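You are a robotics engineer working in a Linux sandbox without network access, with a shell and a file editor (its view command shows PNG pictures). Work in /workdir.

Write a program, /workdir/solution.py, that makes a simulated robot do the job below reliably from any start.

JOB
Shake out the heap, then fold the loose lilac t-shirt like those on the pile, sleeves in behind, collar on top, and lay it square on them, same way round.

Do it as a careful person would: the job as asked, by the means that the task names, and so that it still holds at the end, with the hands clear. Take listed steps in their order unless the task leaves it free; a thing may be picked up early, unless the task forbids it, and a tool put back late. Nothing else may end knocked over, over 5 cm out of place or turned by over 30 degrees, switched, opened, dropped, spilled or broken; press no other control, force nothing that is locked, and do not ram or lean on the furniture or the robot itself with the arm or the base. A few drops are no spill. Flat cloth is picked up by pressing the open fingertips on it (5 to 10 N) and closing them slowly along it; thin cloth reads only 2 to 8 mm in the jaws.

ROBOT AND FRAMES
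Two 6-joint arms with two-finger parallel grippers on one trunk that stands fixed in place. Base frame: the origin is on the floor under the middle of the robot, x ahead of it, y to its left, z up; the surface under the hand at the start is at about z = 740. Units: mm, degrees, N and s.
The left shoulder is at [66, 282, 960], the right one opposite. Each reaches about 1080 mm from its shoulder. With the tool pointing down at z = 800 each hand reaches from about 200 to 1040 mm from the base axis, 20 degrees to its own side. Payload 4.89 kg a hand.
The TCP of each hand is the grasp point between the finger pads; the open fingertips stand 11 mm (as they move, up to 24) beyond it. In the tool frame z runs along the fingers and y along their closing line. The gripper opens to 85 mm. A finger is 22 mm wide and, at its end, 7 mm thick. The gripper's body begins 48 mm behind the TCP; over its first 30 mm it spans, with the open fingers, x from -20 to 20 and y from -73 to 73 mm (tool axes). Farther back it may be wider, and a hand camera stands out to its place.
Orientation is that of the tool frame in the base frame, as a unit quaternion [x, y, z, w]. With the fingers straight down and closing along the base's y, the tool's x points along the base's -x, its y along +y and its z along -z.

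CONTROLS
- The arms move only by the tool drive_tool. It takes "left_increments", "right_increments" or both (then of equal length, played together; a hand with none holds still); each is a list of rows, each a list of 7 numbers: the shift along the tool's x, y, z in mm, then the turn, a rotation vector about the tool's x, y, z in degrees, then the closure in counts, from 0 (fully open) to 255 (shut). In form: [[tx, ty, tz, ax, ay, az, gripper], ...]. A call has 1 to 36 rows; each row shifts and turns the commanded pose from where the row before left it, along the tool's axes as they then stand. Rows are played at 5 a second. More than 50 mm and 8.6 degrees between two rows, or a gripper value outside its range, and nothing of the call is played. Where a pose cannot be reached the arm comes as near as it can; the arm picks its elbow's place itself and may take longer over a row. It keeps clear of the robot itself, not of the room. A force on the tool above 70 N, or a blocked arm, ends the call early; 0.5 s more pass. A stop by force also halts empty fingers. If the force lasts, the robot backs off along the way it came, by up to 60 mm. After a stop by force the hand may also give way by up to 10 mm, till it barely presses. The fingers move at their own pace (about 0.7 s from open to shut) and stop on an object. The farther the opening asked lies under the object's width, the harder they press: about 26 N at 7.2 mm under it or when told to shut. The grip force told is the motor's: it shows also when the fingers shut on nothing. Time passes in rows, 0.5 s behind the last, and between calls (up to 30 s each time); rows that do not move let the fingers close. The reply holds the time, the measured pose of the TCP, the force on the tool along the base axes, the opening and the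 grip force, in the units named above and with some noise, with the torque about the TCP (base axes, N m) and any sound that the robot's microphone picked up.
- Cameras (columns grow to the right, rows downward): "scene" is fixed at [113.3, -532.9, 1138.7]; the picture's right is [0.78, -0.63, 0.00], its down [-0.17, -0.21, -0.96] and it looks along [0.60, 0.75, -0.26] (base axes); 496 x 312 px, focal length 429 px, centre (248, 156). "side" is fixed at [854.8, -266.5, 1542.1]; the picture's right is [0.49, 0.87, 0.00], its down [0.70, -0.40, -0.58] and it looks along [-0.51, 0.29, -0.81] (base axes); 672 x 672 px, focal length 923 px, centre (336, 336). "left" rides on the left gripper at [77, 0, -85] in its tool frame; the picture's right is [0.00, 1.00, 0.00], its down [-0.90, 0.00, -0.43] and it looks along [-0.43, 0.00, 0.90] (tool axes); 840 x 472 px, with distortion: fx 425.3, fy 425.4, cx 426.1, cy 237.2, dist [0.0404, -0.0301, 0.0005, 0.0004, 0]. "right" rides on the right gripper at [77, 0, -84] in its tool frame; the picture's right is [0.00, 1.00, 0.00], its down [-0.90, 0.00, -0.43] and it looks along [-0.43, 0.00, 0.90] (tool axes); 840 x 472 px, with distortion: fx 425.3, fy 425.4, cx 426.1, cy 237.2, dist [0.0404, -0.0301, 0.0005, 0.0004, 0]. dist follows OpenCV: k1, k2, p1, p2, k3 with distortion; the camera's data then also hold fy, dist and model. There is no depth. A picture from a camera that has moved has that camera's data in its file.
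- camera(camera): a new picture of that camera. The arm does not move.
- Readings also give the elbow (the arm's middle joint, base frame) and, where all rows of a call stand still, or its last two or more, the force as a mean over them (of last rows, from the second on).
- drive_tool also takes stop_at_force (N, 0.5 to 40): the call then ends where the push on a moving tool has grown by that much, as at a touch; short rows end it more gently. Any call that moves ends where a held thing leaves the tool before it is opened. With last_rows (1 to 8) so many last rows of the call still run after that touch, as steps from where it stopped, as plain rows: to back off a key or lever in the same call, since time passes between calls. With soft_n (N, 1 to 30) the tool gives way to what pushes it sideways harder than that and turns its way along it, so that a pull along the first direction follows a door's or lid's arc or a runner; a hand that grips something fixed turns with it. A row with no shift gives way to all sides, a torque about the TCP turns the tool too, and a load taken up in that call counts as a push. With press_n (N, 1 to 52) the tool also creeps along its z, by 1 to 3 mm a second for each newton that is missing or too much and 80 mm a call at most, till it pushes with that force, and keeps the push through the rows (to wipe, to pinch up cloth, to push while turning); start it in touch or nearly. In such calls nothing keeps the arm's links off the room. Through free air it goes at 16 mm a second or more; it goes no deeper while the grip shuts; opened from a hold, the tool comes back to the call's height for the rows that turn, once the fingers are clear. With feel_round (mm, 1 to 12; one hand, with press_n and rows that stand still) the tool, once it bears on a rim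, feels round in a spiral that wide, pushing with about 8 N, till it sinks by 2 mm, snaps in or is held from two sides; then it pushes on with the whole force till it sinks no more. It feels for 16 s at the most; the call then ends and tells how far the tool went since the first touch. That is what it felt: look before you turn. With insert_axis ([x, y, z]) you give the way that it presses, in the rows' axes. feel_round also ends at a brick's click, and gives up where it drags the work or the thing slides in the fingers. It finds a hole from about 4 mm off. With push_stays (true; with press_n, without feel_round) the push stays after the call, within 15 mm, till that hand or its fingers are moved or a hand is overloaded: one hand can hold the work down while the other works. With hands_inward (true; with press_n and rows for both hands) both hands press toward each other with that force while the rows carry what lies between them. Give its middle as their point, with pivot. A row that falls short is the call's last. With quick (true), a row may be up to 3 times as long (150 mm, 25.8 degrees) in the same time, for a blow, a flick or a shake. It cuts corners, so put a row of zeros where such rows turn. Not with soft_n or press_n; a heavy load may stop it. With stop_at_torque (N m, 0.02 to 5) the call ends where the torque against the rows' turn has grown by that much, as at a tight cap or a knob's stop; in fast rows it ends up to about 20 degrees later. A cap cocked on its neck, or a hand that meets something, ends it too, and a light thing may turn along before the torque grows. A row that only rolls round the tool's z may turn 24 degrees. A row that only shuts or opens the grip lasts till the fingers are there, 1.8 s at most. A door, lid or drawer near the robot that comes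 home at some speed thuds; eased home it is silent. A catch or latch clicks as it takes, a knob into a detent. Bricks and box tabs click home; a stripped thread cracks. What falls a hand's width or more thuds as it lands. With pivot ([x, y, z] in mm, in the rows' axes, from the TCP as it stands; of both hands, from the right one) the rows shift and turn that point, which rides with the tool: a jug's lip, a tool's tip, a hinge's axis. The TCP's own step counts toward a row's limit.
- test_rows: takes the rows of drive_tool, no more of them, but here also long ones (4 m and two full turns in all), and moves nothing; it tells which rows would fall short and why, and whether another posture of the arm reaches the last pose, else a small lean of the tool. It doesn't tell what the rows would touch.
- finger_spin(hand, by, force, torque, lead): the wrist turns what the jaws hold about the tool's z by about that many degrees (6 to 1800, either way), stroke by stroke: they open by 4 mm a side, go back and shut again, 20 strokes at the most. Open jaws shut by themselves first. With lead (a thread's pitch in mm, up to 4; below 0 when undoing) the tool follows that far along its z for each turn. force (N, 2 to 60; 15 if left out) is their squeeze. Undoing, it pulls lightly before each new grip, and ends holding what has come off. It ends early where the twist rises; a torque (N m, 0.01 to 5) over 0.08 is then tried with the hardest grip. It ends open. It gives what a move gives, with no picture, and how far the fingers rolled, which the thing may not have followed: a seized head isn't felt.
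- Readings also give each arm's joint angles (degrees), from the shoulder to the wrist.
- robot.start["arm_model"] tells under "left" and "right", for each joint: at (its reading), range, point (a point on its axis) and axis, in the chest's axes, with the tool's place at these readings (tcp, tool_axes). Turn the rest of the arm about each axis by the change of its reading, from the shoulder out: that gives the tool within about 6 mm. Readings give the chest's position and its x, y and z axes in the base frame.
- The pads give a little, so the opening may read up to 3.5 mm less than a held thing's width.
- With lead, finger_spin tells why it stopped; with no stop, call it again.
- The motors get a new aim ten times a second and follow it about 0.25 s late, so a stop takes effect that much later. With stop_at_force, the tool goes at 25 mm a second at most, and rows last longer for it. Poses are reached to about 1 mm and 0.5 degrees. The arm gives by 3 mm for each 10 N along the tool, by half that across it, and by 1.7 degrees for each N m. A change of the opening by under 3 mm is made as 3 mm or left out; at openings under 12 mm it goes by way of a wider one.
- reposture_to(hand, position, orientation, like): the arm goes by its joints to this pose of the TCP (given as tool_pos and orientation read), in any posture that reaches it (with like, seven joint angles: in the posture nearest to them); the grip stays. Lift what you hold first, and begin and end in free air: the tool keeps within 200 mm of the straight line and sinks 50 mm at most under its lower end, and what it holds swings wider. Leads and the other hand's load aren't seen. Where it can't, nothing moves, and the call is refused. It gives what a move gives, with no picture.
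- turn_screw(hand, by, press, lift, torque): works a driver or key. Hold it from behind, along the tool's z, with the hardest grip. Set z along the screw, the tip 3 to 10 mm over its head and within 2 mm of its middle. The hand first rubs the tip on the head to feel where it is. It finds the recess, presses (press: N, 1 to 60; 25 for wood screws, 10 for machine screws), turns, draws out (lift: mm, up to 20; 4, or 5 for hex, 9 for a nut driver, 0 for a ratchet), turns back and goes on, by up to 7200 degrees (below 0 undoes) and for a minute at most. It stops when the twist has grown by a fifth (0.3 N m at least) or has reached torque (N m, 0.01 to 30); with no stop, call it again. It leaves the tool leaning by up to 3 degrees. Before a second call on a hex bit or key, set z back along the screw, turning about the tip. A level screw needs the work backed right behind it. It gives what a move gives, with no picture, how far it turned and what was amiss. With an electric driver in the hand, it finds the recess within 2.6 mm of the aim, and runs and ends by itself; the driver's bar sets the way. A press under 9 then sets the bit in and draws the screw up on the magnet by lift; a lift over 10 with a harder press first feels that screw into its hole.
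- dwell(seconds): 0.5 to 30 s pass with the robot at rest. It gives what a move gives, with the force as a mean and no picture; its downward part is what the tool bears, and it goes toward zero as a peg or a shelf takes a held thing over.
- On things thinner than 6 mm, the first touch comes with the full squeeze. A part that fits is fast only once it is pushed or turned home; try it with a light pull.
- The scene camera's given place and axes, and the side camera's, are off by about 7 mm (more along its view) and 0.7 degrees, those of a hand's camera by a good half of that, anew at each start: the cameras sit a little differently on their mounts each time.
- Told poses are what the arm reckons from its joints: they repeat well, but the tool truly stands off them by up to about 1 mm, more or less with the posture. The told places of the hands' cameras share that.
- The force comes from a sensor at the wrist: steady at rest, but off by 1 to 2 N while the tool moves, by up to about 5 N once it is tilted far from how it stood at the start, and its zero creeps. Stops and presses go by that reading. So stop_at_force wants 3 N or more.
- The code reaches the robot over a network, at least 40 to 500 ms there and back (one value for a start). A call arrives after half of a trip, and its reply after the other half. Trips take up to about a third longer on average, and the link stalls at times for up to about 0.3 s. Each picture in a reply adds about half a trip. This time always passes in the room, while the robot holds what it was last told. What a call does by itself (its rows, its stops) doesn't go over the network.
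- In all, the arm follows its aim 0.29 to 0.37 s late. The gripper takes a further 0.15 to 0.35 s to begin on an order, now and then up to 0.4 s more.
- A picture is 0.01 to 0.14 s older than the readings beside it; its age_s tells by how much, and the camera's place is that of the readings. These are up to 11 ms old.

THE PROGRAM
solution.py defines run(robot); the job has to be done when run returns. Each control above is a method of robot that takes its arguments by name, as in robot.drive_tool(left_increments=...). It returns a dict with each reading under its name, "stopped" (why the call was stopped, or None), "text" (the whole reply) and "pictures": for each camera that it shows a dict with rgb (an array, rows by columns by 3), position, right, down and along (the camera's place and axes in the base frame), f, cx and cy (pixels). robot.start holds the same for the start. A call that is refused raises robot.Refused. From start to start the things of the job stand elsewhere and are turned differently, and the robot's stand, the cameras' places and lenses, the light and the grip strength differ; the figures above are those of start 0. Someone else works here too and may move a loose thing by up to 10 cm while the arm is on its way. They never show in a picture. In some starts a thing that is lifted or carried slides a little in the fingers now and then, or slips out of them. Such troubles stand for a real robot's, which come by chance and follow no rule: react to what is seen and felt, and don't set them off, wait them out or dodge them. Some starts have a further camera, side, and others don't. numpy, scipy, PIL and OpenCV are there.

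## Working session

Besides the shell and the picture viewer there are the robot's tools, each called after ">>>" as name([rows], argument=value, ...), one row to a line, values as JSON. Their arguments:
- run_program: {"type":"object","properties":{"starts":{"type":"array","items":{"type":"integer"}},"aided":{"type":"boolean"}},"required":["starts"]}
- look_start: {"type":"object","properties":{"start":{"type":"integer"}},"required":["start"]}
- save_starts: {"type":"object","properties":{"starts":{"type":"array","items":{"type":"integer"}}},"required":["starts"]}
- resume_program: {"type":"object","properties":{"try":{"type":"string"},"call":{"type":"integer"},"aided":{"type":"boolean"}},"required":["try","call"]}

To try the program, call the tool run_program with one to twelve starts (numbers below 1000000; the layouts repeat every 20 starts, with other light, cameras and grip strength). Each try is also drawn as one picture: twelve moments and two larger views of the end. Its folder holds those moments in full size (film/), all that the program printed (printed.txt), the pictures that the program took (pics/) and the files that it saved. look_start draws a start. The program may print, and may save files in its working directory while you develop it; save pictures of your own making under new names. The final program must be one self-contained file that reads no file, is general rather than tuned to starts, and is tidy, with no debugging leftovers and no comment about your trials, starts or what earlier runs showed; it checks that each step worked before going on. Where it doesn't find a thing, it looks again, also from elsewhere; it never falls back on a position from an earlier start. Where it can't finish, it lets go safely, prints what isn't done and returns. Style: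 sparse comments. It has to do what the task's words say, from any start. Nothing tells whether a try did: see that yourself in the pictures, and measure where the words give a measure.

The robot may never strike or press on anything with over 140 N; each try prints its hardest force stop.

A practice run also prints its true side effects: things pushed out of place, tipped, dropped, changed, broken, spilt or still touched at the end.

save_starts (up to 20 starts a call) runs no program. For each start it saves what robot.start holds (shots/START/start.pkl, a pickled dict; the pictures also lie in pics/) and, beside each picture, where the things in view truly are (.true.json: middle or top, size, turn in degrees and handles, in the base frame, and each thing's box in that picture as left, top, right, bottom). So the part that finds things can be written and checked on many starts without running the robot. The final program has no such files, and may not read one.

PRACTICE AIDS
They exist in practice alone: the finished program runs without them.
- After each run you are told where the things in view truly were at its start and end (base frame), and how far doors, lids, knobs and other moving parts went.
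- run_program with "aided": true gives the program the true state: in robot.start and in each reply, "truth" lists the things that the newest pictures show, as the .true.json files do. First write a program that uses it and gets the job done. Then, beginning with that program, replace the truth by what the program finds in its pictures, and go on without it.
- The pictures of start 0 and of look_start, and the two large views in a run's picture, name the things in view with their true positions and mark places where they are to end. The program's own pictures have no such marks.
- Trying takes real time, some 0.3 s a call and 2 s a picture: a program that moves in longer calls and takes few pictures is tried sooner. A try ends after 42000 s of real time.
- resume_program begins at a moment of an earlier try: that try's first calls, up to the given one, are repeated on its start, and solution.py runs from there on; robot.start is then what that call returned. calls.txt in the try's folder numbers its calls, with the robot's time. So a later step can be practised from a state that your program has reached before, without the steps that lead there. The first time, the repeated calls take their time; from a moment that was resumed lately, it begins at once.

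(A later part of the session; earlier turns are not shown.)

```bash
cd /workdir; cat dev/c_job.py
```

```text
SHIRT_LENGTH, HEM_WIDTH = 700.0, 476.0
SLEEVE_TIP = np.array([190.0, 352.0])  # from the collar, and from the middle
PILE_HEIGHT, SIDE_TABLE = 40.0, 20.0


class Moved(Exception):
    """The shirt no longer lies where it was seen."""


class Job:
    closing = (0.5, 0.0)
    shoulder_inset, shoulder_opening, sweep = 12, 50, 0
    top_at, overhang, lean, square_hem = 110, 90, 32, False
    relay, sides, cross, hold_at, side_yaw, strict = None, "each", "hem", 185, 0, False

    def __init__(self, robot):
        self.robot, self.arms = robot, Arms(robot)
        self.white = {}
        self.table = self.pile = self.view = self.shirt = None
        self.let_go_at, self.may_shift = [], 45
        self.change_hands = self.hem_down = False

    def note(self, *words):
        pass

    # Looking

    def look(self, hand, height=4):
        view = View(self.robot.camera(camera=hand)["pictures"][hand], height, self.white.get(hand))
        self.white[hand] = view.white
        return view

    def loose_cloth(self, view):
        on_table = (GRID[..., 0] > self.table.near - 25) & ~footprint(self.pile, 16)
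        found = patches(view.lilac & on_table)
        if not found:
            raise Setback("the shirt is not in view")
        return found[0]

    def overlook(self, x, left_y, right_y, height=580):
        arms = self.arms
        arms.lean = {h: -90 for h in HANDS}
        clear = {h: at(arms.pos(h), max(arms.pos(h)[2] - TABLE, 130)) for h in HANDS}
        self.move({**clear, "stiff": True},
                  {h: dict(pos=at((x, y), height), yaw=0, opening=WIDE) for h, y in zip(HANDS, (left_y, right_y))},
                  step=110)

    def find_places(self):
        for x, left_y, right_y, height in ((350, 380, -150, 580), (450, 520, -250, 560), (350, 250, -300, 640)):
            self.overlook(x, left_y, right_y, height)
            self.pile = self.pile or find_pile(self.look("left", 30))
            self.table = self.table or find_table(self.look("right", 0))
            if self.pile and self.table:
                return True
        return False

    def survey(self, y=-80.0, height=4):
        self.overlook(self.table.near + 100, max(self.pile.frame.point(180)[1], y + 400), y)
        pile = find_pile(self.look("left", 30))
        if pile and abs(pile.width - self.pile.width) < 15 and abs(pile.length - self.pile.length) < 20:
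            if norm(pile.frame.origin - self.pile.frame.origin) < 160:
                self.pile = pile
        self.view = self.look("right", height)
        self.table = self.table._replace(far=max(self.table.far, (find_table(self.view) or self.table).far))
        self.shirt = self.loose_cloth(self.view)
        self.note("survey", self.table.far - self.table.near)
        return GRID[self.shirt]

    def pile_edge(self):
        return GRID[footprint(self.pile, 0)][:, 1].min()

    def ground(self, place):
        ahead, left = self.pile.frame.local(place)
        if -12 < ahead < self.pile.length + 12 and abs(left) < self.pile.width / 2 + 12:
            return PILE_HEIGHT
        return SIDE_TABLE if place[1] < self.table.right + 25 else 0.0

    # Handling

    def move(self, *legs, step=90.0):
        held = [h for h in HANDS if self.arms.holds(h)]
        for _ in range(3):
            legs = self.arms.go(*legs, step=step)
            if not all(self.arms.holds(h) for h in held):
                raise Setback("the shirt slipped out of the fingers")
            if not legs:
                return
            step = min(step, 48.0)
        raise Setback("an arm could not make its move")

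    def pinch(self, spots, opening=AJAR, thickness=4, check=True):
        """Spots map a hand to a place and a yaw; the fingers close square to that yaw."""
        over, places = {}, {h: np.array(spots[h][0], float) for h in spots}
        for h, (place, yaw) in spots.items():
            if abs(best_tilt(h, at(place, self.ground(place)))[0]) > 9 or self.arms.lean[h] > 9:
                yaw = arm_plane(h, place)[0]
            elif place[0] > self.table.far - 130:
                yaw = np.clip(wrap(yaw), -90, 90)
            over[h] = dict(pos=at(place, self.ground(place) + 130), yaw=yaw, opening=opening)
        self.move(over, step=110)
        for h in spots if check else ():
            shift = shift_between(self.look(h, thickness), self.view.lilac, places[h])
            self.note("shift", h, shift)
            if norm(shift) > self.may_shift:
                raise Moved()
            places[h] += shift
        clearance = thickness + np.interp(opening, [45, 85], [6, -4])
        self.move(*[{h: at(p, self.ground(p) + z) for h, p in places.items()} for z in (60, clearance)], step=48)
        self.arms.still(spots, [opening] * 3, press_n=6)
        self.note("pressed")
        self.arms.still(spots, [opening * part for part in self.closing])
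        self.note("pinched")
        self.may_shift = 45
        if not all(self.arms.holds(h) for h in spots):
            raise Setback("the fingers caught no cloth")

    def let_go(self, hands=HANDS, opening=AJAR):
        self.let_go_at = [self.arms.pos(h)[:2] for h in hands]
        self.arms.still(hands, [opening])

    def tip_spot(self, hand, tip, inward, yaw=None, inset=20):
        """A pinch across a tip of the cloth, with the hand turned as little as may be from yaw."""
        yaw = arm_plane(hand, tip)[0] if yaw is None else yaw
        return tip + inset * inward, yaw + wrap(heading(inward) - yaw, 180)

    def tauten(self, frame, ahead, height, width, most, limit=2.0):
        """Draws the hands apart until the cloth pulls back; returns how far they then stand apart."""
        def pull():
            return (self.arms.force("right") - self.arms.force("left"))[:2] @ frame.axes[1] / 2

        slack = pull()
        while width < most and pull() - slack < limit:
            width = min(most, width + 32)
            self.move({**frame.pair(ahead, width, height), "stiff": True}, {"rows": 2})
            self.note("taut", width, pull() - slack)
        return width

    def shake(self, depth, times, place):
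        top = {h: want["pos"] for h, want in place.items()}
        low = {h: p - [0, 0, depth] for h, p in top.items()}
        self.move({**top, "stiff": True}, *[{**low, "stiff": True}, {}, {**top, "stiff": True}, {}] * times, step=145)

    # Shaking out

    def loose_end(self, points):
        middle = points.mean(0)
        handy = points[(points[:, 0] > self.table.near + 30) & (points[:, 0] < self.table.far - 60)
                       & (np.abs(norm(points - arm_base("right")) - 610) < 290)]
        if not len(handy):
            handy = points
        tip = handy[np.argmax(norm(handy - middle) - 0.3 * handy[:, 1])]
        return tip, unit(points[norm(points - tip) < 70].mean(0) - tip)

    def shake_and_trail(self):
        """Shakes the shirt from the right hand and trails it on the table; returns its free tip and its length."""
        x = self.table.near + 280
        start = self.arms.pos("right")
        self.move({"right": at(start, start[2] - TABLE + 120)},
                  {"right": dict(pos=at((x - 20, -60), 450), yaw=30),
                   "left": dict(pos=at((x - 150, 420), 450), yaw=0, opening=WIDE)},
                  {"right": at((x - 20, -60), 950)})
        self.shake(140, 3, {"right": dict(pos=self.arms.pos("right"))})
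        end = at((x, -540), 310)
        self.move({"right": at((x, -10), 850)}, {"rows": 2}, {"right": end, "left": at((x - 130, -40), 440)}, step=62)
        self.view = self.look("left")
        points = GRID[self.loose_cloth(self.view)]
        if (points[:, 1] > end[1] + 40).any():
            points = points[points[:, 1] > end[1] + 40]
        reach = norm(points - end[:2])
        tip = points[reach > reach.max() - 6].mean(0)
        self.note("trail", tip, reach.max() + 290)
        return tip, unit(points[norm(points - tip) < 70].mean(0) - tip), reach.max() + 290

    def shake_out(self, points):
        tip, inward = self.loose_end(points)
        self.pinch({"right": self.tip_spot("right", tip, inward, inset=28)}, 64, thickness=15)
        for last in (False, False, True):
            tip, inward, length = self.shake_and_trail()
            if length > 690 or (last and length > 520):
                break
            self.move({"right": at((self.arms.pos("right")[0], -700), 130), "left": at((self.table.near + 130, 420), 450)})
            self.let_go(["right"])
            if last:
                raise Setback("the shirt stays tangled")
            self.move({"right": self.arms.pos("right") + [0, 0, 80]})
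            self.pinch({"right": self.tip_spot("right", tip, inward)}, check=False)
        self.pinch({"left": self.tip_spot("left", tip, inward, -90)}, check=False)
        self.lay_near(self.hold_up(min(length - 110, 660), 790))

    def hold_up(self, width, most, height=770):
        """Lifts the shirt between both hands, draws it taut and shakes it; returns the taut width."""
        left, right = (self.arms.pos(h) for h in HANDS)
        start, span = frame_between(left, right), norm(left - right)
        goal = Frame((self.table.near + 300, -70), 0)
        between = [Frame(start.origin + t * (goal.origin - start.origin), (1 - t) * start.angle)
                   .pair(0, min(span + t * (width - span), width), 150 + (height - 150) * t) for t in (0.3, 0.6, 1.0)]
        self.move({"left": left + [0, 0, 90], "right": right + [0, 0, 90], "stiff": True}, *between, {"rows": 3})
        width = self.tauten(goal, 0, height, width, most) - 28
        self.shake(110, 2, goal.pair(0, width, height))
        return width

    def lay_near(self, width):
        """Lays the hanging shirt down, drawing it toward the robot."""
        frame = Frame((max(self.table.near + 70, 345), min(-40, self.pile_edge() - 90 - width / 2)), 0)
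        far = 550
        while any(best_tilt(h, want["pos"])[1] < 8 for h, want in frame.pair(far, width, 590).items()):
            far -= 20
        self.move(frame.pair(far, width, 600), {"rows": 2}, frame.pair(far / 2, width, 310), frame.pair(0, width, 32), step=62)
        self.let_go()

    def choose_pair(self):
        """The two corners to lift the shirt by, and whether they are taken for those of the hem."""
        corners = [c for c in find_corners(self.view, self.shirt) if self.table.near + 12 < c.tip[0] < self.table.far - 25]
        self.note("corners", corners)
        options = []
        for a in corners:
            for b in corners:
                span = norm(b.tip - a.tip)
                dropped = any(norm(b.tip - p) < 70 for p in self.let_go_at)
                if a.kind == "hem" and 260 < span < 520 and unit(b.tip - a.tip) @ a.hem_way > 0.85 and (
                        dropped or (b.kind == "hem" and unit(a.tip - b.tip) @ b.hem_way > 0.7)):
                    options.append((10 + a.score + b.score + span / 200, a, b, "hem"))
                elif a.kind == b.kind == "sleeve" and span > 200:
                    options.append((5 + a.score + b.score, a, b, "sleeves"))
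                elif a.kind and span > 250 and b.angle < 120:
                    options.append((a.score + b.score * bool(b.kind) + span / 1000, a, b, "other"))
                if self.hem_down and dropped and span > 330 and any(norm(a.tip - p) < 70 for p in self.let_go_at):
                    options.append((20, a, b, "hem"))
        for _, a, b, kind in sorted(options, key=lambda option: -option[0]):
            orders = sorted([(a, b), (b, a)], key=lambda pair: -arms_apart(pair[0].tip, pair[1].tip))
            if self.change_hands:
                orders.sort(key=lambda pair: pair[0].tip[0])
            for left, right in orders:
                reach = min(best_tilt(h, at(c.tip + 20 * c.inward, 0))[1] for h, c in zip(HANDS, (left, right)))
                if arms_apart(left.tip, right.tip) > 170 and reach > 3:
                    return left, right, kind
        return None

    def open_out(self):
        """Works the shirt open until it lies face down, its collar toward the robot; returns its middle line."""
        face_up = False
        for _ in range(12):
            points = GRID[self.shirt] if face_up else self.survey()
            pair = self.choose_pair() if self.let_go_at else None
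            again = self.hem_down and not self.change_hands
            self.change_hands = self.hem_down = False
            if pair is None:
                self.shake_out(points)
                continue
            left, right, kind = pair
            frame = frame_between(left.tip, right.tip)
            spots = {h: self.tip_spot(h, c.tip, c.inward, frame.angle - 90 * SIDE[h]) for h, c in zip(HANDS, pair)}
            if kind == "hem" and self.square_hem:
                spots = {h: (spots[h][0], frame.angle - 90 * SIDE[h]) for h in HANDS}
            self.pinch(spots)
            span = norm(left.tip - right.tip)
            if face_up and kind == "hem":
                self.turn_round(min(span, HEM_WIDTH) - 40)
                face_up = False
                continue
            least = {"hem": 400, "sleeves": 560, "other": max(span - 60, 400)}[kind]
            width = self.hold_up(least, 790)
            if kind != "hem" or not 395 < width < 500:
                self.lay_near(width)
                continue
            frame, length, edges = self.lying(self.lay_far(width))
            collar = self.collar(GRID[self.shirt], frame)
            contrast = neckline(self.view, collar)
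            self.note("flat", frame.origin, frame.angle, length, frame.local(collar.origin), contrast,
                      edges[2][::10].round(), edges[1][::10].round())
            face_up = contrast > 0.06
            if not face_up and length > 630:
                return frame, length, edges
            self.hem_down = face_up or not again
        raise Setback("the shirt would not lie open")

    def work_place(self, reach, width):
        """Where the collar is to lie so that both hands reach the hem."""
        frame = Frame((self.table.near - 22, min(-30, self.pile_edge() - 335)), 0)
        while any(best_tilt(h, want["pos"])[1] < 8 for h, want in frame.pair(reach, width, 25).items()):
            frame = Frame(frame.point(-6, 3), 0)
        return frame

    def lay_far(self, width):
        """Draws the shirt by its hem over the table's near edge until it lies stretched out."""
        hang = SHIRT_LENGTH - 18
        frame = self.work_place(hang, width)
        self.note("hem hold", width)
        self.move({**frame.pair(-28, width, hang + 60), "rows": 7}, {"rows": 3}, frame.pair(-28, width, hang - self.overhang),
                  frame.pair(hang - 210, width, 130), frame.pair(hang - 80, width, 45), frame.pair(hang + 4, width, 18), step=58)
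        self.let_go(opening=34)
        return frame

    def collar(self, points, frame):
        local = frame.local(points)
        local = local[np.abs(local[:, 1]) < 150]
        if len(local) < 100:
            raise Setback("the collar is not in view")
        start = np.percentile(local[:, 0], 0.1)
        top = local[local[:, 0] < start + 28, 1]
        return Frame(frame.point(start, np.clip((top.min() + top.max()) / 2, -40, 40)), frame.angle)

    def turn_round(self, width):
        """Lays the hem down crosswise, so that each hand can take the other's corner."""
        x, y = self.table.near + 290, min(90, self.pile_edge() - 100)
        self.move({**{h: self.arms.pos(h) + [-60, 0, 90] for h in HANDS}, "stiff": True},
                  *[Frame((x, side), angle).pair(0, width, height) for side, angle, height in (
            (-100, 0, 640), (-130, -30, 680), (-160, -60, 620), (-200, -90, 520), (-200, -90, 330))], step=80)
        self.move(*[Frame((x, side), -90).pair(0, width, height) for side, height in ((-150, 190), (y - 110, 45), (y, 18))], step=60)
        self.let_go(opening=34)
        self.change_hands = self.hem_down = True

    # Folding

    def lying(self, frame, height=4):
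        """Looks at the shirt laid along frame: its middle line from the collar, its length and its side edges."""
        points = self.survey(frame.point(350)[1], height)
        hem = np.percentile(frame.local(points)[:, 0], 99.5)
        frame = centre_line(points, frame, hem - 290, hem - 40)
        local = frame.local(points)
        start, hem = np.percentile(local[np.abs(local[:, 1]) < 110, 0], [0.1, 99.5])
        frame = Frame(frame.point(start), frame.angle)
        return frame, hem - start, extents(frame.local(points))

    def widest(self, edges, hand, start, end):
        """Where the cloth stands out farthest on that hand's side: how far ahead, and how far out."""
        ahead, out = edges[0], edges[2] if hand == "left" else -edges[1]
        part = (ahead > start) & (ahead < end)
        best = out[part].max()
        near = part & (out > best - 3) & (np.abs(ahead - ahead[part][out[part].argmax()]) < 30)
        return np.array([ahead[near].mean(), best])

    def side_spots(self, frame, tips, inset):
        return {h: (frame.point(ahead, SIDE[h] * (out - inset)), frame.angle - 90 * SIDE[h])
                for h, (ahead, out) in tips.items()}

    def arcs(self, frame, hands, creases=None):
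        """Legs that take each hand over its crease (mm from the middle line) and as far beyond it."""
        ways = {}
        for h in hands:
            ahead, left = frame.local(self.arms.pos(h))
            radius = max(abs(left) - (creases[h] if creases else self.pile.width / 2) - 18, 12)
            ways[h] = [at(frame.point(ahead, left - np.sign(left) * radius * (1 - np.cos(t))),
                          14 + (4 + 0.65 * radius) * np.sin(t)) for t in np.radians([30, 60, 90, 120, 150, 180])]
        return [{h: way[i] for h, way in ways.items()} for i in range(6)]

    def edge_spot(self, frame, edges, side, ahead):
        out = np.interp(ahead, edges[0], edges[2] if side == "left" else -edges[1])
        return frame.point(ahead, SIDE[side] * (out - 14)), frame.angle - self.side_yaw * SIDE[side]

    def hem_reach(self, frame, hand, length):
        ahead = length - 24
        while best_tilt(hand, at(frame.point(ahead, SIDE[hand] * 50), 20))[1] < 8:
            ahead -= 8
        return ahead

    def fold_side(self, frame, length, edges, side, creases):
        """Folds one side onto the back: that side's hand takes the hem, the other leans across to the shoulder."""
        other = HANDS[side == "left"]
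        self.arms.lean[other] = self.lean
        self.pinch({side: self.edge_spot(frame, edges, side, self.hem_reach(frame, side, length)),
                    other: self.edge_spot(frame, edges, side, self.top_at)})
        self.move(*self.arcs(frame, HANDS, {side: creases[1], other: creases[0]}), step=48)
        self.let_go(opening=34)

    def turn_in(self, frame, tips, half_width):
        """Folds what stands out at the sides onto the back."""
        self.pinch(self.side_spots(frame, tips, 17))
        ways = {}
        for h in tips:
            ahead, left = frame.local(self.arms.pos(h))
            radius = max(abs(left) - half_width - 14, 12)
            ways[h] = [at(frame.point(ahead, left - SIDE[h] * radius * (1 - np.cos(t))), 16 + (8 + 0.7 * radius) * np.sin(t))
                       for t in np.radians([30, 60, 90, 120, 150, 180])]
        if len(ways) == 1 or norm(ways["left"][-1] - ways["right"][-1]) > 130 and (
                ways["left"][-1] - ways["right"][-1])[:2] @ frame.axes[1] > 0:
            self.move(*[{h: way[i] for h, way in ways.items()} for i in range(6)], step=48)
            self.let_go(list(ways), 34)
            return
        self.move(*[{h: way[i] for h, way in ways.items()} for i in range(2)], *[{"left": p} for p in ways["left"][2:]], step=48)
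        self.let_go(["left"], 34)
        above = self.arms.pos("left") + [0, 0, 110]
        self.move({"left": above}, {"left": above + [0, 300, 90]}, *[{"right": p, "step": 60} for p in ways["right"][2:]])
        self.let_go(["right"], 34)

    def fold_sides(self, frame, length, edges):
        half = self.pile.width / 2 + 3
        if True:
            self.fold_side(frame, length, edges, "left", (half, half))
            edges = extents(frame.local(self.survey(frame.point(350)[1], 6)))
            self.note("half", edges[2][::10].round(), edges[1][::10].round())
            first = np.polyval(line_through(edges[0][15:-8], edges[2][15:-8]), [self.top_at, length - 24])
            self.fold_side(frame, length, edges, "right", np.clip(2 * half - first, half - 30, half + 30))
        for tidy in (True, False):
            points = self.survey(frame.point(350)[1], 8)
            frame = centre_line(points, frame, 60, length - 60)
            edges = extents(frame.local(points))
            tips = {h: self.widest(edges, h, 0, length + 50) for h in HANDS}
            self.note("strip", tips, (edges[2][::12]).round(), (edges[1][::12]).round())
            tips = {h: (min(ahead, edges[0][-1] - 20), out) for h, (ahead, out) in tips.items() if out > half + 22}
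            if not tips or not tidy:
                break
            self.turn_in(frame, tips, half - 6)
        return frame

    def shoulder_spots(self, frame, points, sense, inset):
        """Pinches across the shoulder seam, by the corners of the end that sense points to."""
        local = frame.local(points) * [sense, 1]
        end = local[:, 0].max()
        ahead, low, high = extents(local)
        part = (ahead > end - 110) & (ahead < end - 55)
        spots = {}
        for h, out in zip(HANDS, (np.median(high[part]) - 28, np.median(low[part]) + 28)):
            edge = np.percentile(local[np.abs(local[:, 1] - out) < 10, 0], 99.5)
            spots[h] = frame.point(sense * (edge - inset), out), frame.angle - 90 * SIDE[h]
        return spots, sense * end

    def fold_across(self, frame):
        """Lifts the shoulders and lays them on the hem."""
        points = GRID[self.shirt]
        spots, collar = self.shoulder_spots(frame, points, -1, self.shoulder_inset)
        hem = np.percentile(frame.local(points)[:, 0], 99)
        self.pinch(spots, self.shoulder_opening, thickness=8)
        left, right = (self.arms.pos(h) for h in HANDS)
        hands = Frame((left + right)[:2] / 2, frame.angle)
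        width, start = abs((left - right)[:2] @ frame.axes[1]), frame.local(hands.origin)[0]
        beyond = 2 * (self.pile.length + 9) + 12 - (hem - collar)
        top = self.pile.length + 9 - (start - collar)
        self.move(hands.pair(10, width, 70), hands.pair(40, width, 220), hands.pair(50, width, top + 50), step=50)
        view = self.look("left", 6)
        local = hands.local(GRID[self.loose_cloth(view)])
        across, _, far = extents(local[np.abs(local[:, 1]) < 100][:, ::-1])
        end = np.median(far) + beyond - (start - collar)
        self.note("across", np.median(far), end, top, width)
        self.move(hands.pair(end - top, width, top + 12), hands.pair(end - 60, width, 85), hands.pair(end, width, 26), step=50)
        self.let_go(opening=40)
        if self.sweep:
            self.move(hands.pair(end, width, 18), hands.pair(end + self.sweep, width, 18), step=25)
        return Frame(hands.point(end - top), frame.angle)

    def fold_hem(self, frame):
        """Lays the hem on the shoulders."""
        points = GRID[self.shirt]
        local = frame.local(points)
        collar = np.percentile(local[:, 0], 0.1)
        spots, hem = self.shoulder_spots(frame, points, 1, 14)
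        reach = min(self.hem_reach(frame, h, hem + 10) for h in HANDS)
        spots = {h: (frame.point(min(frame.local(p)[0], reach), frame.local(p)[1]), yaw) for h, (p, yaw) in spots.items()}
        self.pinch(spots, self.shoulder_opening, thickness=8)
        left, right = (self.arms.pos(h) for h in HANDS)
        hands = Frame((left + right)[:2] / 2, frame.angle)
        width, start = abs((left - right)[:2] @ frame.axes[1]), frame.local(hands.origin)[0]
        radius = start - (collar + self.pile.length + 8) - 18
        self.note("across", collar, hem, radius, width)
        self.move(*[hands.pair(-radius * (1 - np.cos(t)), width, 24 + 0.65 * radius * np.sin(t))
                    for t in np.radians([15, 35, 60, 90, 120, 145, 165, 180])], step=50)
        self.let_go(opening=40)
        return Frame(frame.point(collar), frame.angle)

    def onto_pile(self, frame):
        sense = -1 if self.cross == "hem" else 1
        points = self.survey(frame.point(180)[1], 16)
        frame = centre_line(points, frame, 50, 300)
        spots, far = self.shoulder_spots(frame, points, sense, 16)
        near = np.percentile(frame.local(points)[:, 0], 50 - 49 * sense)
        edges = extents(frame.local(points))
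        self.note("packet", far - near, (edges[2][::8]).round(), (edges[1][::8]).round(),
                  neckline(self.view, Frame(frame.point(far), frame.angle + 180)))
        self.pinch(spots, 56, thickness=16)
        left, right = (self.arms.pos(h) for h in HANDS)
        hands = Frame((left + right)[:2] / 2, frame.angle)
        width, (ahead, aside) = abs((left - right)[:2] @ frame.axes[1]), frame.local(hands.origin)
        hang = abs(ahead - near)
        goal = Frame(self.pile.frame.point((self.pile.length - abs(far - near)) / 2, aside), self.pile.frame.angle)
        diagonal, short = unit(goal.point(hang, width) - goal.origin), 0
        while best_tilt("right", at(goal.point(hang, -width / 2) - short * diagonal, 65))[1] < 12:
            short += 5
        lay = Frame(goal.origin - short * diagonal, goal.angle)
        high = PILE_HEIGHT + hang
        self.move(*[hands.pair(-sense * back, width, up) for back, up in ((20, 70), (hang / 2, hang / 2 + 70), (hang * 0.7, high + 40))],
                  {**lay.pair(-15, width, high + 40), "rows": 15}, step=50)
        self.note("hanging", hang, width, short)
        self.move(lay.pair(-10, width, high + 5), lay.pair(hang / 2, width, high - hang / 2 + 10),
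                  lay.pair(hang - 30, width, PILE_HEIGHT + 45), lay.pair(hang, width, PILE_HEIGHT + 22), step=45)
        if short:
            self.let_go(["right"], 40)
            self.move({"right": self.arms.pos("right") + [-50, -60, 90], "step": 60},
                      {"left": goal.pair(hang, width, PILE_HEIGHT + 22)["left"]}, step=25)
        self.let_go(["left"] if short else HANDS, 40)

    def inspect(self):
        middle = self.pile.frame.point(self.pile.length / 2)
        self.overlook(middle[0] - 90, middle[1], -200, 400)
        self.view = self.look("left", 55)
        self.note("inspect")

    def attempt(self):
        frame = self.fold_sides(*self.open_out())
        frame = self.fold_hem(frame) if self.cross == "hem" else self.fold_across(frame)
        self.onto_pile(frame)
        self.inspect()

    def put_down(self):
        """Lowers whatever is still held and opens both hands."""
        held = [h for h in HANDS if self.arms.holds(h)]
        if held:
            x, y = self.table.near + 300, min(-80, self.pile_edge() - 330)
            spread = 180 * (len(held) - 1)
            free = {h: at((self.table.near + 130, 450 * SIDE[h]), 400) for h in HANDS if h not in held}
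            self.arms.go({h: self.arms.pos(h) + [0, 0, 60] for h in HANDS},
                         {**free, **{h: at((x + 120, y + SIDE[h] * spread), 450) for h in held}},
                         {h: at((x - 120, y + SIDE[h] * spread), 70) for h in held}, step=70)
        self.arms.still(HANDS, [AJAR])


def run(robot):
    job = Job(robot)
    if not job.find_places():
        print("Not done: the pile or the table was not found.")
        return
    for _ in range(5):
        try:
            job.attempt()
            return
        except Moved:
            job.note("moved")
            job.may_shift = np.inf
        except Setback as setback:
            job.note("setback", setback)
            job.put_down()
    print("Not done")
```

```bash
cd /workdir; cat dev/b_vision.py; cat dev/d_debug.py dev/e_var.py dev/mk.sh dev/mont.py
```

```text
RES = 2.0
CORNER = np.array([100.0, -900.0])
GRID = np.stack(np.meshgrid(np.arange(CORNER[0], 1250, RES), np.arange(CORNER[1], 900, RES), indexing="ij"), -1)
LILAC = np.array([0.10, 0.24])  # log(R/G) and log(B/G) of the cloth, less those of the table
RIB_PERIOD = 12.9

Table = namedtuple("Table", "near far right")
Pile = namedtuple("Pile", "frame length width")
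Corner = namedtuple("Corner", "tip inward angle kind hem_way score")


def project(pic, points):
    d = points - pic["position"]
    z = np.maximum(d @ pic["along"], 1e-3)
    x, y = np.clip(d @ pic["right"] / z, -9, 9), np.clip(d @ pic["down"] / z, -9, 9)
    k1, k2, p1, p2, k3 = pic.get("dist", np.zeros(5))
    r2 = np.minimum(x * x + y * y, 1.7)
    s = 1 + r2 * (k1 + r2 * (k2 + r2 * k3))
    x, y = x * s + 2 * p1 * x * y + p2 * (r2 + 2 * x * x), y * s + p1 * (r2 + 2 * y * y) + 2 * p2 * x * y
    return np.stack([pic["f"] * x + pic["cx"], pic.get("fy", pic["f"]) * y + pic["cy"]], -1)


def blur(image, mm):
    return cv2.GaussianBlur(image.astype(np.float32), (0, 0), mm / RES)


def disc(mm):
    n = 2 * int(round(mm / RES)) + 1
    return cv2.getStructuringElement(cv2.MORPH_ELLIPSE, (n, n))


def grown(mask, mm):
    return (cv2.dilate if mm > 0 else cv2.erode)(mask.astype(np.uint8), disc(abs(mm))) > 0


def sample(image, points):
    ij = ((np.asarray(points) - CORNER) / RES).astype(np.float32)
    flat = ij.reshape(-1, ij.shape[-2], 2)
    return cv2.remap(image.astype(np.float32), flat[..., 1], flat[..., 0], cv2.INTER_LINEAR).reshape(ij.shape[:-1])


def patches(mask, least=4000):
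    """The connected parts of a mask that cover so many square mm, the largest first."""
    n, labels, stats, _ = cv2.connectedComponentsWithStats(mask.astype(np.uint8))
    order = 1 + np.argsort(-stats[1:, cv2.CC_STAT_AREA])
    return [labels == i for i in order if stats[i, cv2.CC_STAT_AREA] * RES ** 2 >= least]


class View:
    """A hand camera's picture, mapped onto a level plane above the table."""

    def __init__(self, pic, height, white=None):
        uv = project(pic, np.dstack([GRID, np.full(GRID.shape[:2], TABLE + height)])).astype(np.float32)
        pixels_per_cell = RES * pic["f"] / (pic["position"][2] - TABLE)
        rgb = cv2.GaussianBlur(pic["rgb"].astype(np.float32), (0, 0), max(0.3, 0.4 * pixels_per_cell))
        log = np.log(cv2.remap(rgb, uv[..., 0], uv[..., 1], cv2.INTER_LINEAR) + 4)
        self.shade = log.mean(-1)
        tint = blur(log[..., [0, 2]] - log[..., [1]], 2)
        middle = (np.abs(GRID - [680, 100]) < [260, 520]).all(-1) & (self.shade > 3)
        level = np.percentile(self.shade[middle], 80) if middle.any() else 5.0
        if white is None:
            bright = tint[middle & (self.shade > level - 0.15)]
            white = np.median(bright[bright @ LILAC < np.percentile(bright @ LILAC, 10) + 0.4 * LILAC @ LILAC], 0)
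        self.white = white
        tint -= white
        self.seen = ~grown(self.shade < level - 1.3, 4)
        lilac = (tint @ LILAC > 0.5 * LILAC @ LILAC) & (tint[..., 0] > -0.02) & (self.shade > level - 1.7)
        self.lilac = grown(grown(lilac, -3), 3)
        self.bare = (norm(tint) < 0.12) & (self.shade > level - 0.6)
        inner = grown(self.lilac, -4).astype(np.float32)
        self.detail = inner * (blur(self.shade, 1.2) - blur(self.shade * inner, 7) / (blur(inner, 7) + 1e-6))

    def ribs(self, centre, radius=30):
        """Heading of the knit's ribs, which run from hem to collar, and their contrast."""
        near = (norm(GRID - centre) < radius) & (self.detail != 0)
        if near.sum() < 60:
            return 0.0, 0.0
        angles = np.arange(0, 180, 4)
        phase = GRID[near] @ toward(angles + 90) * 2 * np.pi / RIB_PERIOD
        wave = 2 * np.abs(np.clip(self.detail[near], -0.04, 0.04) @ np.exp(1j * phase)) / near.sum()
        return angles[wave.argmax()], wave.max()


def find_table(view):
    top = view.bare | view.lilac
    band = (GRID[0, :, 1] > -380) & (GRID[0, :, 1] < 100)
    rows = GRID[top[:, band].mean(1) > 0.4, 0, 0]
    if len(rows) < 200:
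        return None
    band = (GRID[:, 0, 0] > rows[0] + 100) & (GRID[:, 0, 0] < rows[0] + 400)
    columns = GRID[0, top[band].mean(0) > 0.6, 1]
    return Table(rows[0], rows[-1], columns[0])


def extents(points, step=6.0):
    """For strips across the first coordinate: its value and the least and greatest second coordinate."""
    index = ((points[:, 0] - points[:, 0].min()) // step).astype(int)
    low, high = np.full(index.max() + 1, np.inf), np.full(index.max() + 1, -np.inf)
    np.minimum.at(low, index, points[:, 1])
    np.maximum.at(high, index, points[:, 1])
    kept = np.isfinite(low)
    return (points[:, 0].min() + step * (np.nonzero(kept)[0] + 0.5)), low[kept] - RES / 2, high[kept] + RES / 2


def line_through(x, y):
    """Slope and offset of a line that a few stray points do not bend."""
    i, j = np.triu_indices(len(x), max(1, len(x) // 3))
    slope = np.median((y[j] - y[i]) / (x[j] - x[i]))
    return slope, np.median(y - slope * x)


def centre_line(points, frame, start, end):
    """The frame, moved onto the middle of the cloth's two side edges between start and end."""
    for _ in range(2):
        ahead, low, high = extents(frame.local(points))
        part = (ahead > start) & (ahead < end)
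        if part.sum() < 8:
            raise Setback("the shirt is not where it was laid")
        slope, offset = line_through(ahead[part], (low + high)[part] / 2)
        frame = Frame(frame.point(0, offset), frame.angle + np.degrees(np.arctan(slope)))
    return frame


def find_pile(view):
    """The neat oblong among the lilac patches; its frame stands mid-way along its near edge."""
    found = []
    for patch in patches(view.lilac, 60000):
        points = GRID[patch]
        centre, sides, angle = cv2.minAreaRect(points.astype(np.float32))
        frame = Frame(centre, wrap(angle + 90 * (sides[1] > sides[0]), 180))
        if patch.sum() * RES ** 2 < 0.84 * sides[0] * sides[1] or not 1.15 < max(sides) / min(sides) < 1.55:
            continue
        frame = centre_line(points, frame, -0.42 * max(sides), 0.3 * max(sides))
        local = frame.local(points)
        ahead, low, high = extents(local)
        width = np.median(high - low)
        across, near, far = extents(local[:, ::-1])
        start = np.median(near[np.abs(across) < 0.4 * width])
        found.append(Pile(Frame(frame.point(start), frame.angle), np.percentile(far, 95) - start, width))
    return max(found, key=lambda pile: pile.frame.origin[1], default=None)


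def footprint(pile, margin):
    local = pile.frame.local(GRID) - [pile.length / 2, 0]
    return (np.abs(local) < np.array([pile.length, pile.width]) / 2 + margin).all(-1)


def outline(mask):
    """Points every 2 mm round the mask, counter-clockwise."""
    contours = cv2.findContours((blur(mask, 2) > 0.5).astype(np.uint8), cv2.RETR_EXTERNAL, cv2.CHAIN_APPROX_NONE)[0]
    points = CORNER + RES * max(contours, key=len)[:, 0, ::-1]
    if cv2.contourArea(points.astype(np.float32), True) < 0:
        points = points[::-1]
    points = sum(np.roll(points, k, 0) for k in (-2, -1, 0, 1, 2)) / 5
    way = np.concatenate([[0], np.cumsum(norm(np.diff(points, axis=0)))])
    return np.stack([np.interp(np.arange(0, way[-1], 2), way, points[:, k]) for k in (0, 1)], -1)


def stitching(view, tip, edge, inward):
    """How dark a line runs along this edge, a finger's width inside it."""
    across = left_of(edge) * np.sign(left_of(edge) @ inward)
    lines = [tip + np.outer(np.linspace(25, 75, 26), edge) + np.outer(np.linspace(a, a + b, 26), across)
             for a in range(10, 27, 2) for b in (-4, 0, 4)]
    return -np.percentile(sample(view.detail, lines), 65, axis=1).min()


def find_corners(view, mask):
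    """The outline's tips; kind says whether one is a corner of the hem or of a sleeve."""
    points = outline(mask)
    n = len(points)
    before, after = np.roll(points, 20, 0) - points, np.roll(points, -20, 0) - points
    angles = np.degrees(np.arctan2(after[:, 0] * before[:, 1] - after[:, 1] * before[:, 0],
                                   (after * before).sum(1))) % 360
    corners = []
    for i in np.nonzero(angles < 135)[0]:
        if angles[i] > angles[np.arange(i - 18, i + 19) % n].min():
            continue
        edges, bend = [], 0.0
        for sense in (-1, 1):
            run = points[(i + sense * np.arange(6, 34)) % n]
            _, spread, axes = np.linalg.svd(run - run.mean(0))
            edges.append(axes[0] * np.sign(axes[0] @ (run[-1] - run[0])))
            bend = max(bend, spread[1] / np.sqrt(len(run)))
        angle = abs(wrap(heading(edges[0]) - heading(edges[1])))
        inward = unit(unit(before[i]) + unit(after[i]))
        ribs, contrast = view.ribs(points[i] + 55 * inward)
        off = np.array([abs(wrap(heading(e) - ribs, 180)) for e in edges])
        stitch = np.array([stitching(view, points[i], e, inward) for e in edges])
        kind, hem_way, score = None, None, 0.0
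        if abs(angle - 90) < 25 and contrast > 0.007:
            score = 1 - abs(angle - 88) / 50 - bend / 6
            if off.min() < 16 and off.max() > 70:
                kind, hem_way = "hem", edges[off.argmax()]
                score += min(stitch[off.argmax()] / 0.02, 1) - 0.5
            elif off.min() > 20 and off.max() < 68:
                kind = "sleeve"
                score += min(stitch.max() / 0.02, 1) - 0.5
        corners.append(Corner(points[i], inward, angles[i], kind if score > 0.25 else None, hem_way, score))
    return corners


def shift_between(view, mask, place):
    """How far the cloth round place lies in this view from where the mask has it."""
    i, j = ((place - CORNER) / RES).astype(int)
    half, search = 45, 55
    pad = half + search
    window = np.pad(view.seen * (2.0 * view.lilac - 1), pad)[i + search:i + pad + half, j + search:j + pad + half]
    before = np.pad(2.0 * mask - 1, pad, constant_values=-1)[i:i + 2 * pad, j:j + 2 * pad]
    if np.abs(window).mean() < 0.2:
        return np.zeros(2)
    fit = cv2.matchTemplate(before.astype(np.float32), window.astype(np.float32), cv2.TM_CCORR) / np.abs(window).sum()
    shifts = RES * (search - np.stack(np.indices(fit.shape), -1))
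    return shifts.reshape(-1, 2)[np.argmax(fit - 0.002 * norm(shifts))]


def neckline(view, frame):
    """Contrast of the front's deep collar band at the frame's origin, which is at the collar; it points to the hem."""
    turn = np.radians(np.linspace(-62, 62, 42))
    shade = blur(view.shade, 1.5)
    shifts = np.stack(np.meshgrid(np.arange(-24, 25, 3), np.arange(-30, 31, 4)), -1).reshape(-1, 1, 2)
    best = -np.inf
    for half_width in (70, 80, 90):
        for lean in (-12, 0, 12):
            axes = Frame(frame.origin, frame.angle + lean).axes
            rings = [sample(shade, frame.origin + (shifts + np.stack(
                [10 + (88 + d) * np.cos(turn), (half_width + d) * np.sin(turn)], -1)) @ axes)
                for d in (-15, -10, -5, 6, 11, 16)]
            step = (np.mean(rings[3:], 0) - np.mean(rings[:3], 0)).reshape(-1, 7, 6).mean(-1)
            best = max(best, np.sort(step, axis=1)[:, 1].max())
    return best


import time as _time
_t0 = _time.time()
_run = run


class Quit(Exception):
    pass


def _fmt(x):
    if isinstance(x, Corner):
        return '(%s %s %d %.1f)' % (x.kind, x.tip.round(), x.angle, x.score)
    if isinstance(x, dict):
        return '{' + ' '.join(k[0] + ':' + _fmt(v) for k, v in x.items()) + '}'
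    if isinstance(x, (list, tuple)):
        return '[' + ' '.join(map(_fmt, x)) + ']'
    if isinstance(x, np.ndarray):
        return ' '.join(str(x.round(1)).split())
    return '%.3g' % x if isinstance(x, (float, np.floating)) else str(x)


class Spy:
    def __init__(self, robot):
        self.r, self.start, self.Refused, self.n, self.truth = robot, robot.start, robot.Refused, 0, robot.start.get('truth', [])

    def __getattr__(self, name):
        def call(**kw):
            self.n += 1
            try:
                got = getattr(self.r, name)(**kw)
            except self.Refused as e:
                print('   REFUSED', self.n, e, flush=True)
                raise
            if name == 'camera':
                self.truth = got.get('truth', [])
            if got.get('stopped'):
                print('   STOP', self.n, got['stopped'], flush=True)
            for line in got.get('text', '').split('\n'):
                if 'sound' in line or 'heard' in line:
                    print('   SOUND', self.n, line)
            return got
        return call


def _note(self, *words):
    a = self.arms
    s = '%d t%.0f r%.0f ' % (self.robot.n, a.now['clock'], _time.time() - _t0) + ' '.join(map(_fmt, words))
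    if words[0] in ('hem hold',) and SCENE:
        self.robot.camera(camera='scene')
    if words[0] in ('pressed', 'pinched', 'hanging', 'setback', 'across'):
        s += ' | ' + ' '.join('%s %s gap %.1f F %s' % (h[0], _fmt(a.pos(h).round()), a.now[h + '_finger_gap'], _fmt(a.force(h))) for h in HANDS)
    if words[0] in ('survey', 'trail', 'face', 'inspect', 'hem hold'):
        for t in self.robot.truth:
            if t['name'].startswith('lilac'):
                s += ' | truth %s neck %s open %s top %s' % (np.array(t['own_corners']).astype(int).tolist(), t['neck'], t['lies_open'], t.get('top_z'))
    print(s, flush=True)
    if words[0] == 'hanging' and SCENE:
        self.robot.camera(camera='scene')
    if words[0] in ('survey', 'setback') and (a.now['clock'] > CAP or _time.time() - _t0 > REAL_CAP):
        raise Quit()


Job.note = _note
CAP, REAL_CAP, SCENE = 420, 6600, True


def run(robot):
    spy = Spy(robot)
    key = int(abs(robot.start['left_tool_pos'][0]) * 10 + abs(robot.start['right_tool_pos'][1]) * 10)
    for k, v in VARIANTS.get(key, {}).items():
        setattr(Job, k, v)
    print('key', key, VARIANTS.get(key))
    try:
        _run(spy)
    except Quit:
        print('QUIT')


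VARIANTS = {}
VARIANTS = {10153: {'square_hem': True, 'cross': 'hem'}, 9270: {'cross': 'hem'}, 9085: {'cross': 'hem', 'overhang': 30}, 9015: {'square_hem': True, 'cross': 'sh'}, 8165: {'cross': 'sh', 'sweep': 35}, 8114: {'square_hem': True, 'cross': 'sh', 'overhang': 30}}
CAP, REAL_CAP = 400, 7000
#!/bin/sh
cd /workdir/dev; cat a_motion.py b_vision.py c_job.py d_debug.py > sol.py; [ -f e_var.py ] && cat e_var.py >> sol.py; true
import cv2, numpy as np, sys
def mont(files,cols,w,out,labels=None):
    ims=[]
    for k,f in enumerate(files):
        im=cv2.imread(f) if isinstance(f,str) else f
        if im is None: im=np.zeros((100,100,3),np.uint8)
        im=cv2.resize(im,(w,int(im.shape[0]*w/im.shape[1])),interpolation=cv2.INTER_AREA)
        cv2.putText(im,labels[k] if labels else str(k),(4,16),0,0.5,(0,255,255),1)
        ims.append(im)
    h=max(i.shape[0] for i in ims)
    rows=(len(ims)+cols-1)//cols
    M=np.zeros((rows*h,cols*w,3),np.uint8)
    for k,im in enumerate(ims):
        M[(k//cols)*h:(k//cols)*h+im.shape[0],(k%cols)*w:(k%cols+1)*w]=im
    cv2.imwrite(out,M)
if __name__=='__main__':
    import os
    out,cols,w=sys.argv[1],int(sys.argv[2]),int(sys.argv[3])
    fs=sys.argv[4:]
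    mont(fs,cols,w,out,['/'.join(f.split('/')[-3::2]) for f in fs])
```

```bash
cd /workdir; ls runs; ls runs/007_start0 runs/007_start0/pics | head -120; cat runs/007_start0/printed.txt | cut -c1-260 | head -220
```

```text
002_start0
003_start0
004_start1
004_start10
004_start12
004_start13
004_start16
004_start17
004_start18
004_start2
004_start3
004_start5
004_start7
004_start9
005_start0
005_start13
005_start15
005_start19
005_start4
005_start7
006_start0
007_start0
007_start1
007_start13
007_start16
007_start4
007_start7
runs/007_start0:
calls.txt
film
film.png
pics
printed.txt
solution.py

runs/007_start0/pics:
000_left.json
000_left.png
000_right.json
000_right.png
000_scene.json
000_scene.png
000_side.json
000_side.png
002_left.json
002_left.png
003_right.json
003_right.png
005_left.json
005_left.png
006_right.json
006_right.png
009_right.json
009_right.png
019_left.json
019_left.png
038_left.json
038_left.png
039_right.json
039_right.png
042_left.json
042_left.png
043_right.json
043_right.png
060_left.json
060_left.png
061_right.json
061_right.png
064_left.json
064_left.png
065_right.json
065_right.png
076_scene.json
076_scene.png
081_left.json
081_left.png
082_right.json
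082_right.png
084_left.json
084_left.png
085_right.json
085_right.png
094_left.json
094_left.png
096_right.json
096_right.png
100_right.json
100_right.png
101_left.json
101_left.png
110_left.json
110_left.png
111_right.json
111_right.png
113_left.json
113_left.png
114_right.json
114_right.png
124_left.json
124_left.png
125_right.json
125_right.png
127_left.json
127_left.png
128_right.json
128_right.png
134_scene.json
134_scene.png
138_left.json
138_left.png
key 9085 {'cross': 'hem', 'overhang': 30}
6 t5 r16 survey 744 | truth [[406, 44, 744], [510, 71, 742], [419, -73, 752], [431, 112, 741]] neck [609.0, 21.0, 745.0] open 0.12 top 884.0
8 t8 r24 shift right [ 0. -4.]
10 t12 r63 pressed | l [ 348. 447. 1320.] gap 85.2 F [ 0.7 -0.1 -0.4] r [447. -71. 751.] gap 64.0 F [-0.3 1.6 0.1]
11 t22 r528 pinched | l [ 348. 447. 1320.] gap 85.2 F [ 1.1 -0.2 -0.1] r [447. -71. 751.] gap 6.4 F [-0.2 1.6 1.1]
15 t35 r797 trail [572.5 -56.5] 779 | truth [[575, -56, 756], [535, -334, 745], [515, -538, 1041], [531, -238, 741]] neck [505.0, -542.0, 752.0] open 0.21 top 1067.0
18 t41 r943 pressed | l [571. -78. 742.] gap 46.4 F [1. 0.3 1.3] r [ 528. -540. 1050.] gap 4.8 F [ 0.7 0.9 -0.7]
19 t48 r1125 pinched | l [571. -78. 743.] gap 4.0 F [-0.7 0.7 3. ] r [ 528. -540. 1050.] gap 4.8 F [ 0.3 0.9 -0.7]
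21 t53 r1256 taut 692 0.3
22 t54 r1286 taut 724 -0.05
23 t56 r1315 taut 756 1.05
24 t58 r1343 taut 788 2.25
30 t71 r1602 survey 744 | truth [[335, 231, 748], [625, -114, 741], [316, -564, 753], [709, -64, 741]] neck [615.0, -406.0, 742.0] open 0.6 top 774.0
30 t71 r1602 corners [(None [ 332. -582.] 87 0.1) (None [ 572. -470.] 127 0.0) (None [ 678. -358.] 128 0.0) (sleeve [722. -38.] 119 1.2) (None [640. -10.] 134 0.0) (None [332. 231.] 65 0.0)]
32 t74 r1610 shift left [-2. -4.]
33 t74 r1612 shift right [0. 0.]
35 t78 r1666 pressed | l [704. -53. 745.] gap 46.4 F [ 0.9 -0.2 0.7] r [ 331. -562. 765.] gap 46.4 F [0.1 1.1 0.4]
36 t89 r1967 pinched | l [704. -53. 746.] gap 4.0 F [ 0.5 -0.4 0.8] r [ 331. -562. 765.] gap 2.8 F [0.2 1.2 0.6]
38 t94 r2106 taut 641 0.35
39 t95 r2150 taut 673 1.1
40 t97 r2186 taut 705 2.3
46 t110 r2474 survey 744 | truth [[811, 164, 742], [846, -312, 744], [341, -465, 749], [368, 203, 743]] neck [481.0, -147.0, 747.0] open 0.75 top 773.0
46 t110 r2474 corners [(None [ 349. -472.] 89 0.0) (None [ 460. -404.] 109 0.0) (hem [ 848. -307.] 95 1.3) (hem [814. 161.] 82 1.0) (None [446. 187.] 116 0.0) (None [339. 227.] 72 0.0)]
48 t114 r2484 shift left [ 4. -2.]
49 t114 r2486 shift right [ 6. -6.]
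51 t119 r2528 pressed | l [807. 142. 742.] gap 46.0 F [0.9 0.7 0.1] r [ 838. -302. 742.] gap 46.4 F [-0.8 0.6 0. ]
52 t130 r2830 pinched | l [806. 142. 742.] gap 4.0 F [0.8 0.5 1.7] r [ 838. -301. 743.] gap 3.2 F [-0.2 1.1 1.7]
54 t135 r2955 taut 432 -0.2
55 t136 r2984 taut 464 1.6
56 t138 r3015 taut 496 3.55
57 t141 r3081 hem hold 468 | truth [[548, 185, 1509], [544, -312, 1516], [564, -299, 948], [573, 155, 994]] neck [544.0, -65.0, 862.0] open 0.1 top 1523.0
63 t152 r3289 survey 744 | truth [[926, 210, 743], [925, -261, 754], [350, -297, 741], [448, 210, 746]] neck [268.0, -37.0, 742.0] open 0.9 top 770.0
63 t152 r3290 flat [255.6 -36.9] 0.398 661 [ 1.8 -5.3] 0.0189 [ 84. 211. 273. 295. 290. 242. 237. 235. 233. 230. 230. 239.] [ -90. -239. -305. -279. -254. -238. -237. -235. -233. -230. -230. -231.]
65 t155 r3297 shift left [ 4. -2.]
66 t155 r3299 shift right [4. 0.]
68 t159 r3344 pressed | l [896. 181. 743.] gap 46.0 F [ 0.6 0.2 -0.1] r [369. 222. 746.] gap 46.4 F [-0.5 -0.1 2.7]
69 t170 r3620 pinched | l [896. 180. 743.] gap 4.8 F [0.3 0. 2.1] r [370. 222. 748.] gap 4.8 F [1.3 1.6 5.1]
74 t179 r3982 survey 744 | truth [[923, 65, 772], [921, -253, 754], [352, -292, 741], [385, 98, 757]] neck [260.0, -33.0, 742.0] open 0.73 top 781.0
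74 t179 r3982 half [ 86. 140. 143. 153. 148. 154. 158. 157. 159. 158. 156. 157.] [ 70. -200. -303. -281. -254. -230. -226. -223. -221. -220. -220. -221.]
   STOP 75 stopped in row 9 (right hand): the arm was blocked; the commanded pose is now the measured one
   STOP 76 stopped in row 2 (left hand): the arm was blocked (hand on the other arm); the commanded pose is now the measured one
78 t184 r3998 shift right [ 0. -2.]
79 t184 r4000 shift left [ 4. -6.]
81 t189 r4101 pressed | l [ 373. -335. 747.] gap 46.8 F [-0.3 1.3 5.6] r [ 893. -241. 741.] gap 46.0 F [-0.1 1.3 0.9]
82 t196 r4448 pinched | l [ 374. -335. 750.] gap 3.2 F [1.9 0.2 9.1] r [ 894. -241. 743.] gap 4.8 F [-1.5 2.4 3.7]
87 t205 r4802 survey 744 | truth [[917, 47, 772], [912, -111, 765], [340, -70, 758], [380, 84, 757]] neck [255.0, -47.0, 742.0] open 0.52 top 780.0
87 t205 r4802 strip {l:[382.1 143.4] r:[526.1 142.9]} [ 78. 126. 131. 134. 139. 142. 143. 142. 139. 138.] [ -91. -126. -135. -136. -137. -138. -139. -142. -141. -136.]
89 t209 r4813 shift left [ 2. -4.]
90 t209 r4815 shift right [ 4. -4.]
92 t213 r4911 pressed | l [905. 78. 745.] gap 50.0 F [-0.2 0.2 0.3] r [ 906. -142. 749.] gap 50.4 F [0.2 1.4 0.2]
   REFUSED 93 the controller broke the call off; the robot may have moved
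94 t222 r5514 pinched | l [905. 78. 747.] gap 4.8 F [0.6 0.2 1.2] r [ 905. -142. 750.] gap 2.4 F [0. 1.1 2.3]
94 t222 r5514 across -16.8 682 284 220 | l [905. 78. 747.] gap 4.8 F [0.6 0.2 1.2] r [ 905. -142. 750.] gap 2.4 F [0. 1.1 2.3]
99 t231 r5721 survey 744 | truth [[306, 16, 767], [335, -122, 749], [353, -63, 756], [394, 92, 753]] neck [269.0, -37.0, 742.0] open 0.27 top 797.0
99 t231 r5721 packet -358 [ 81. 130. 132. 135. 136. 135. 140. 141.] [ -81. -119. -138. -133. -134. -135. -138. -142.] 0
101 t234 r5728 shift left [4. 2.]
102 t234 r5730 shift right [ 2. -4.]
104 t238 r5778 pressed | l [291. 70. 754.] gap 56.4 F [ 0.8 -0.5 0.6] r [ 290. -149. 754.] gap 56.4 F [0.2 1.6 1. ]
105 t245 r5966 pinched | l [290. 71. 755.] gap 2.0 F [ 1.3 -0.3 0.5] r [ 290. -149. 755.] gap 2.8 F [0.7 1.9 1.7]
106 t251 r6103 hanging 318 219 0 | l [ 305. 565. 1136.] gap 1.6 F [ 1. -0.7 -0.5] r [ 295. 346. 1136.] gap 2.8 F [ 0.5 0.9 -0.9]
111 t260 r6307 inspect | truth [[639, 525, 781], [466, 420, 781], [442, 334, 780], [225, 410, 684]] neck [509.0, 319.0, 802.0] open 0.26 top 839.0
```

```bash
cd /workdir/runs/007_start0; python3 ../../dev/mont.py /workdir/dev/m.png 2 840 pics/082_right.png pics/096_right.png pics/111_right.png pics/125_right.png pics/127_left.png pics/138_left.png; cat calls.txt | sed -n '60,115p' | cut -c1-200
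```

```text
60 149.3 s drive_tool
61 152.0 s drive_tool
62 152.2 s camera
63 152.5 s camera
64 155.2 s drive_tool
65 155.3 s camera
66 155.7 s camera
67 157.5 s drive_tool
68 159.0 s drive_tool
69 169.8 s drive_tool
70 173.2 s drive_tool
71 174.8 s drive_tool
72 178.7 s drive_tool
73 178.8 s camera
74 179.2 s camera
75 182.0 s drive_tool
76 182.9 s drive_tool
77 183.9 s drive_tool
78 184.1 s camera
79 184.5 s camera
80 187.7 s drive_tool
81 189.2 s drive_tool
82 195.8 s drive_tool
83 199.0 s drive_tool
84 201.5 s drive_tool
85 205.1 s drive_tool
86 205.3 s camera
87 205.6 s camera
88 208.6 s drive_tool
89 208.7 s camera
90 209.1 s camera
91 211.7 s drive_tool
92 213.1 s drive_tool
93 222.2 s dwell
94 226.8 s drive_tool
95 228.5 s drive_tool
96 230.8 s drive_tool
97 230.9 s camera
98 231.3 s camera
99 233.9 s drive_tool
100 234.1 s camera
101 234.4 s camera
102 236.0 s drive_tool
103 237.5 s drive_tool
104 244.7 s drive_tool
105 250.8 s drive_tool
106 251.1 s camera
107 255.3 s drive_tool
108 257.0 s drive_tool
109 260.2 s drive_tool
110 260.4 s camera
```

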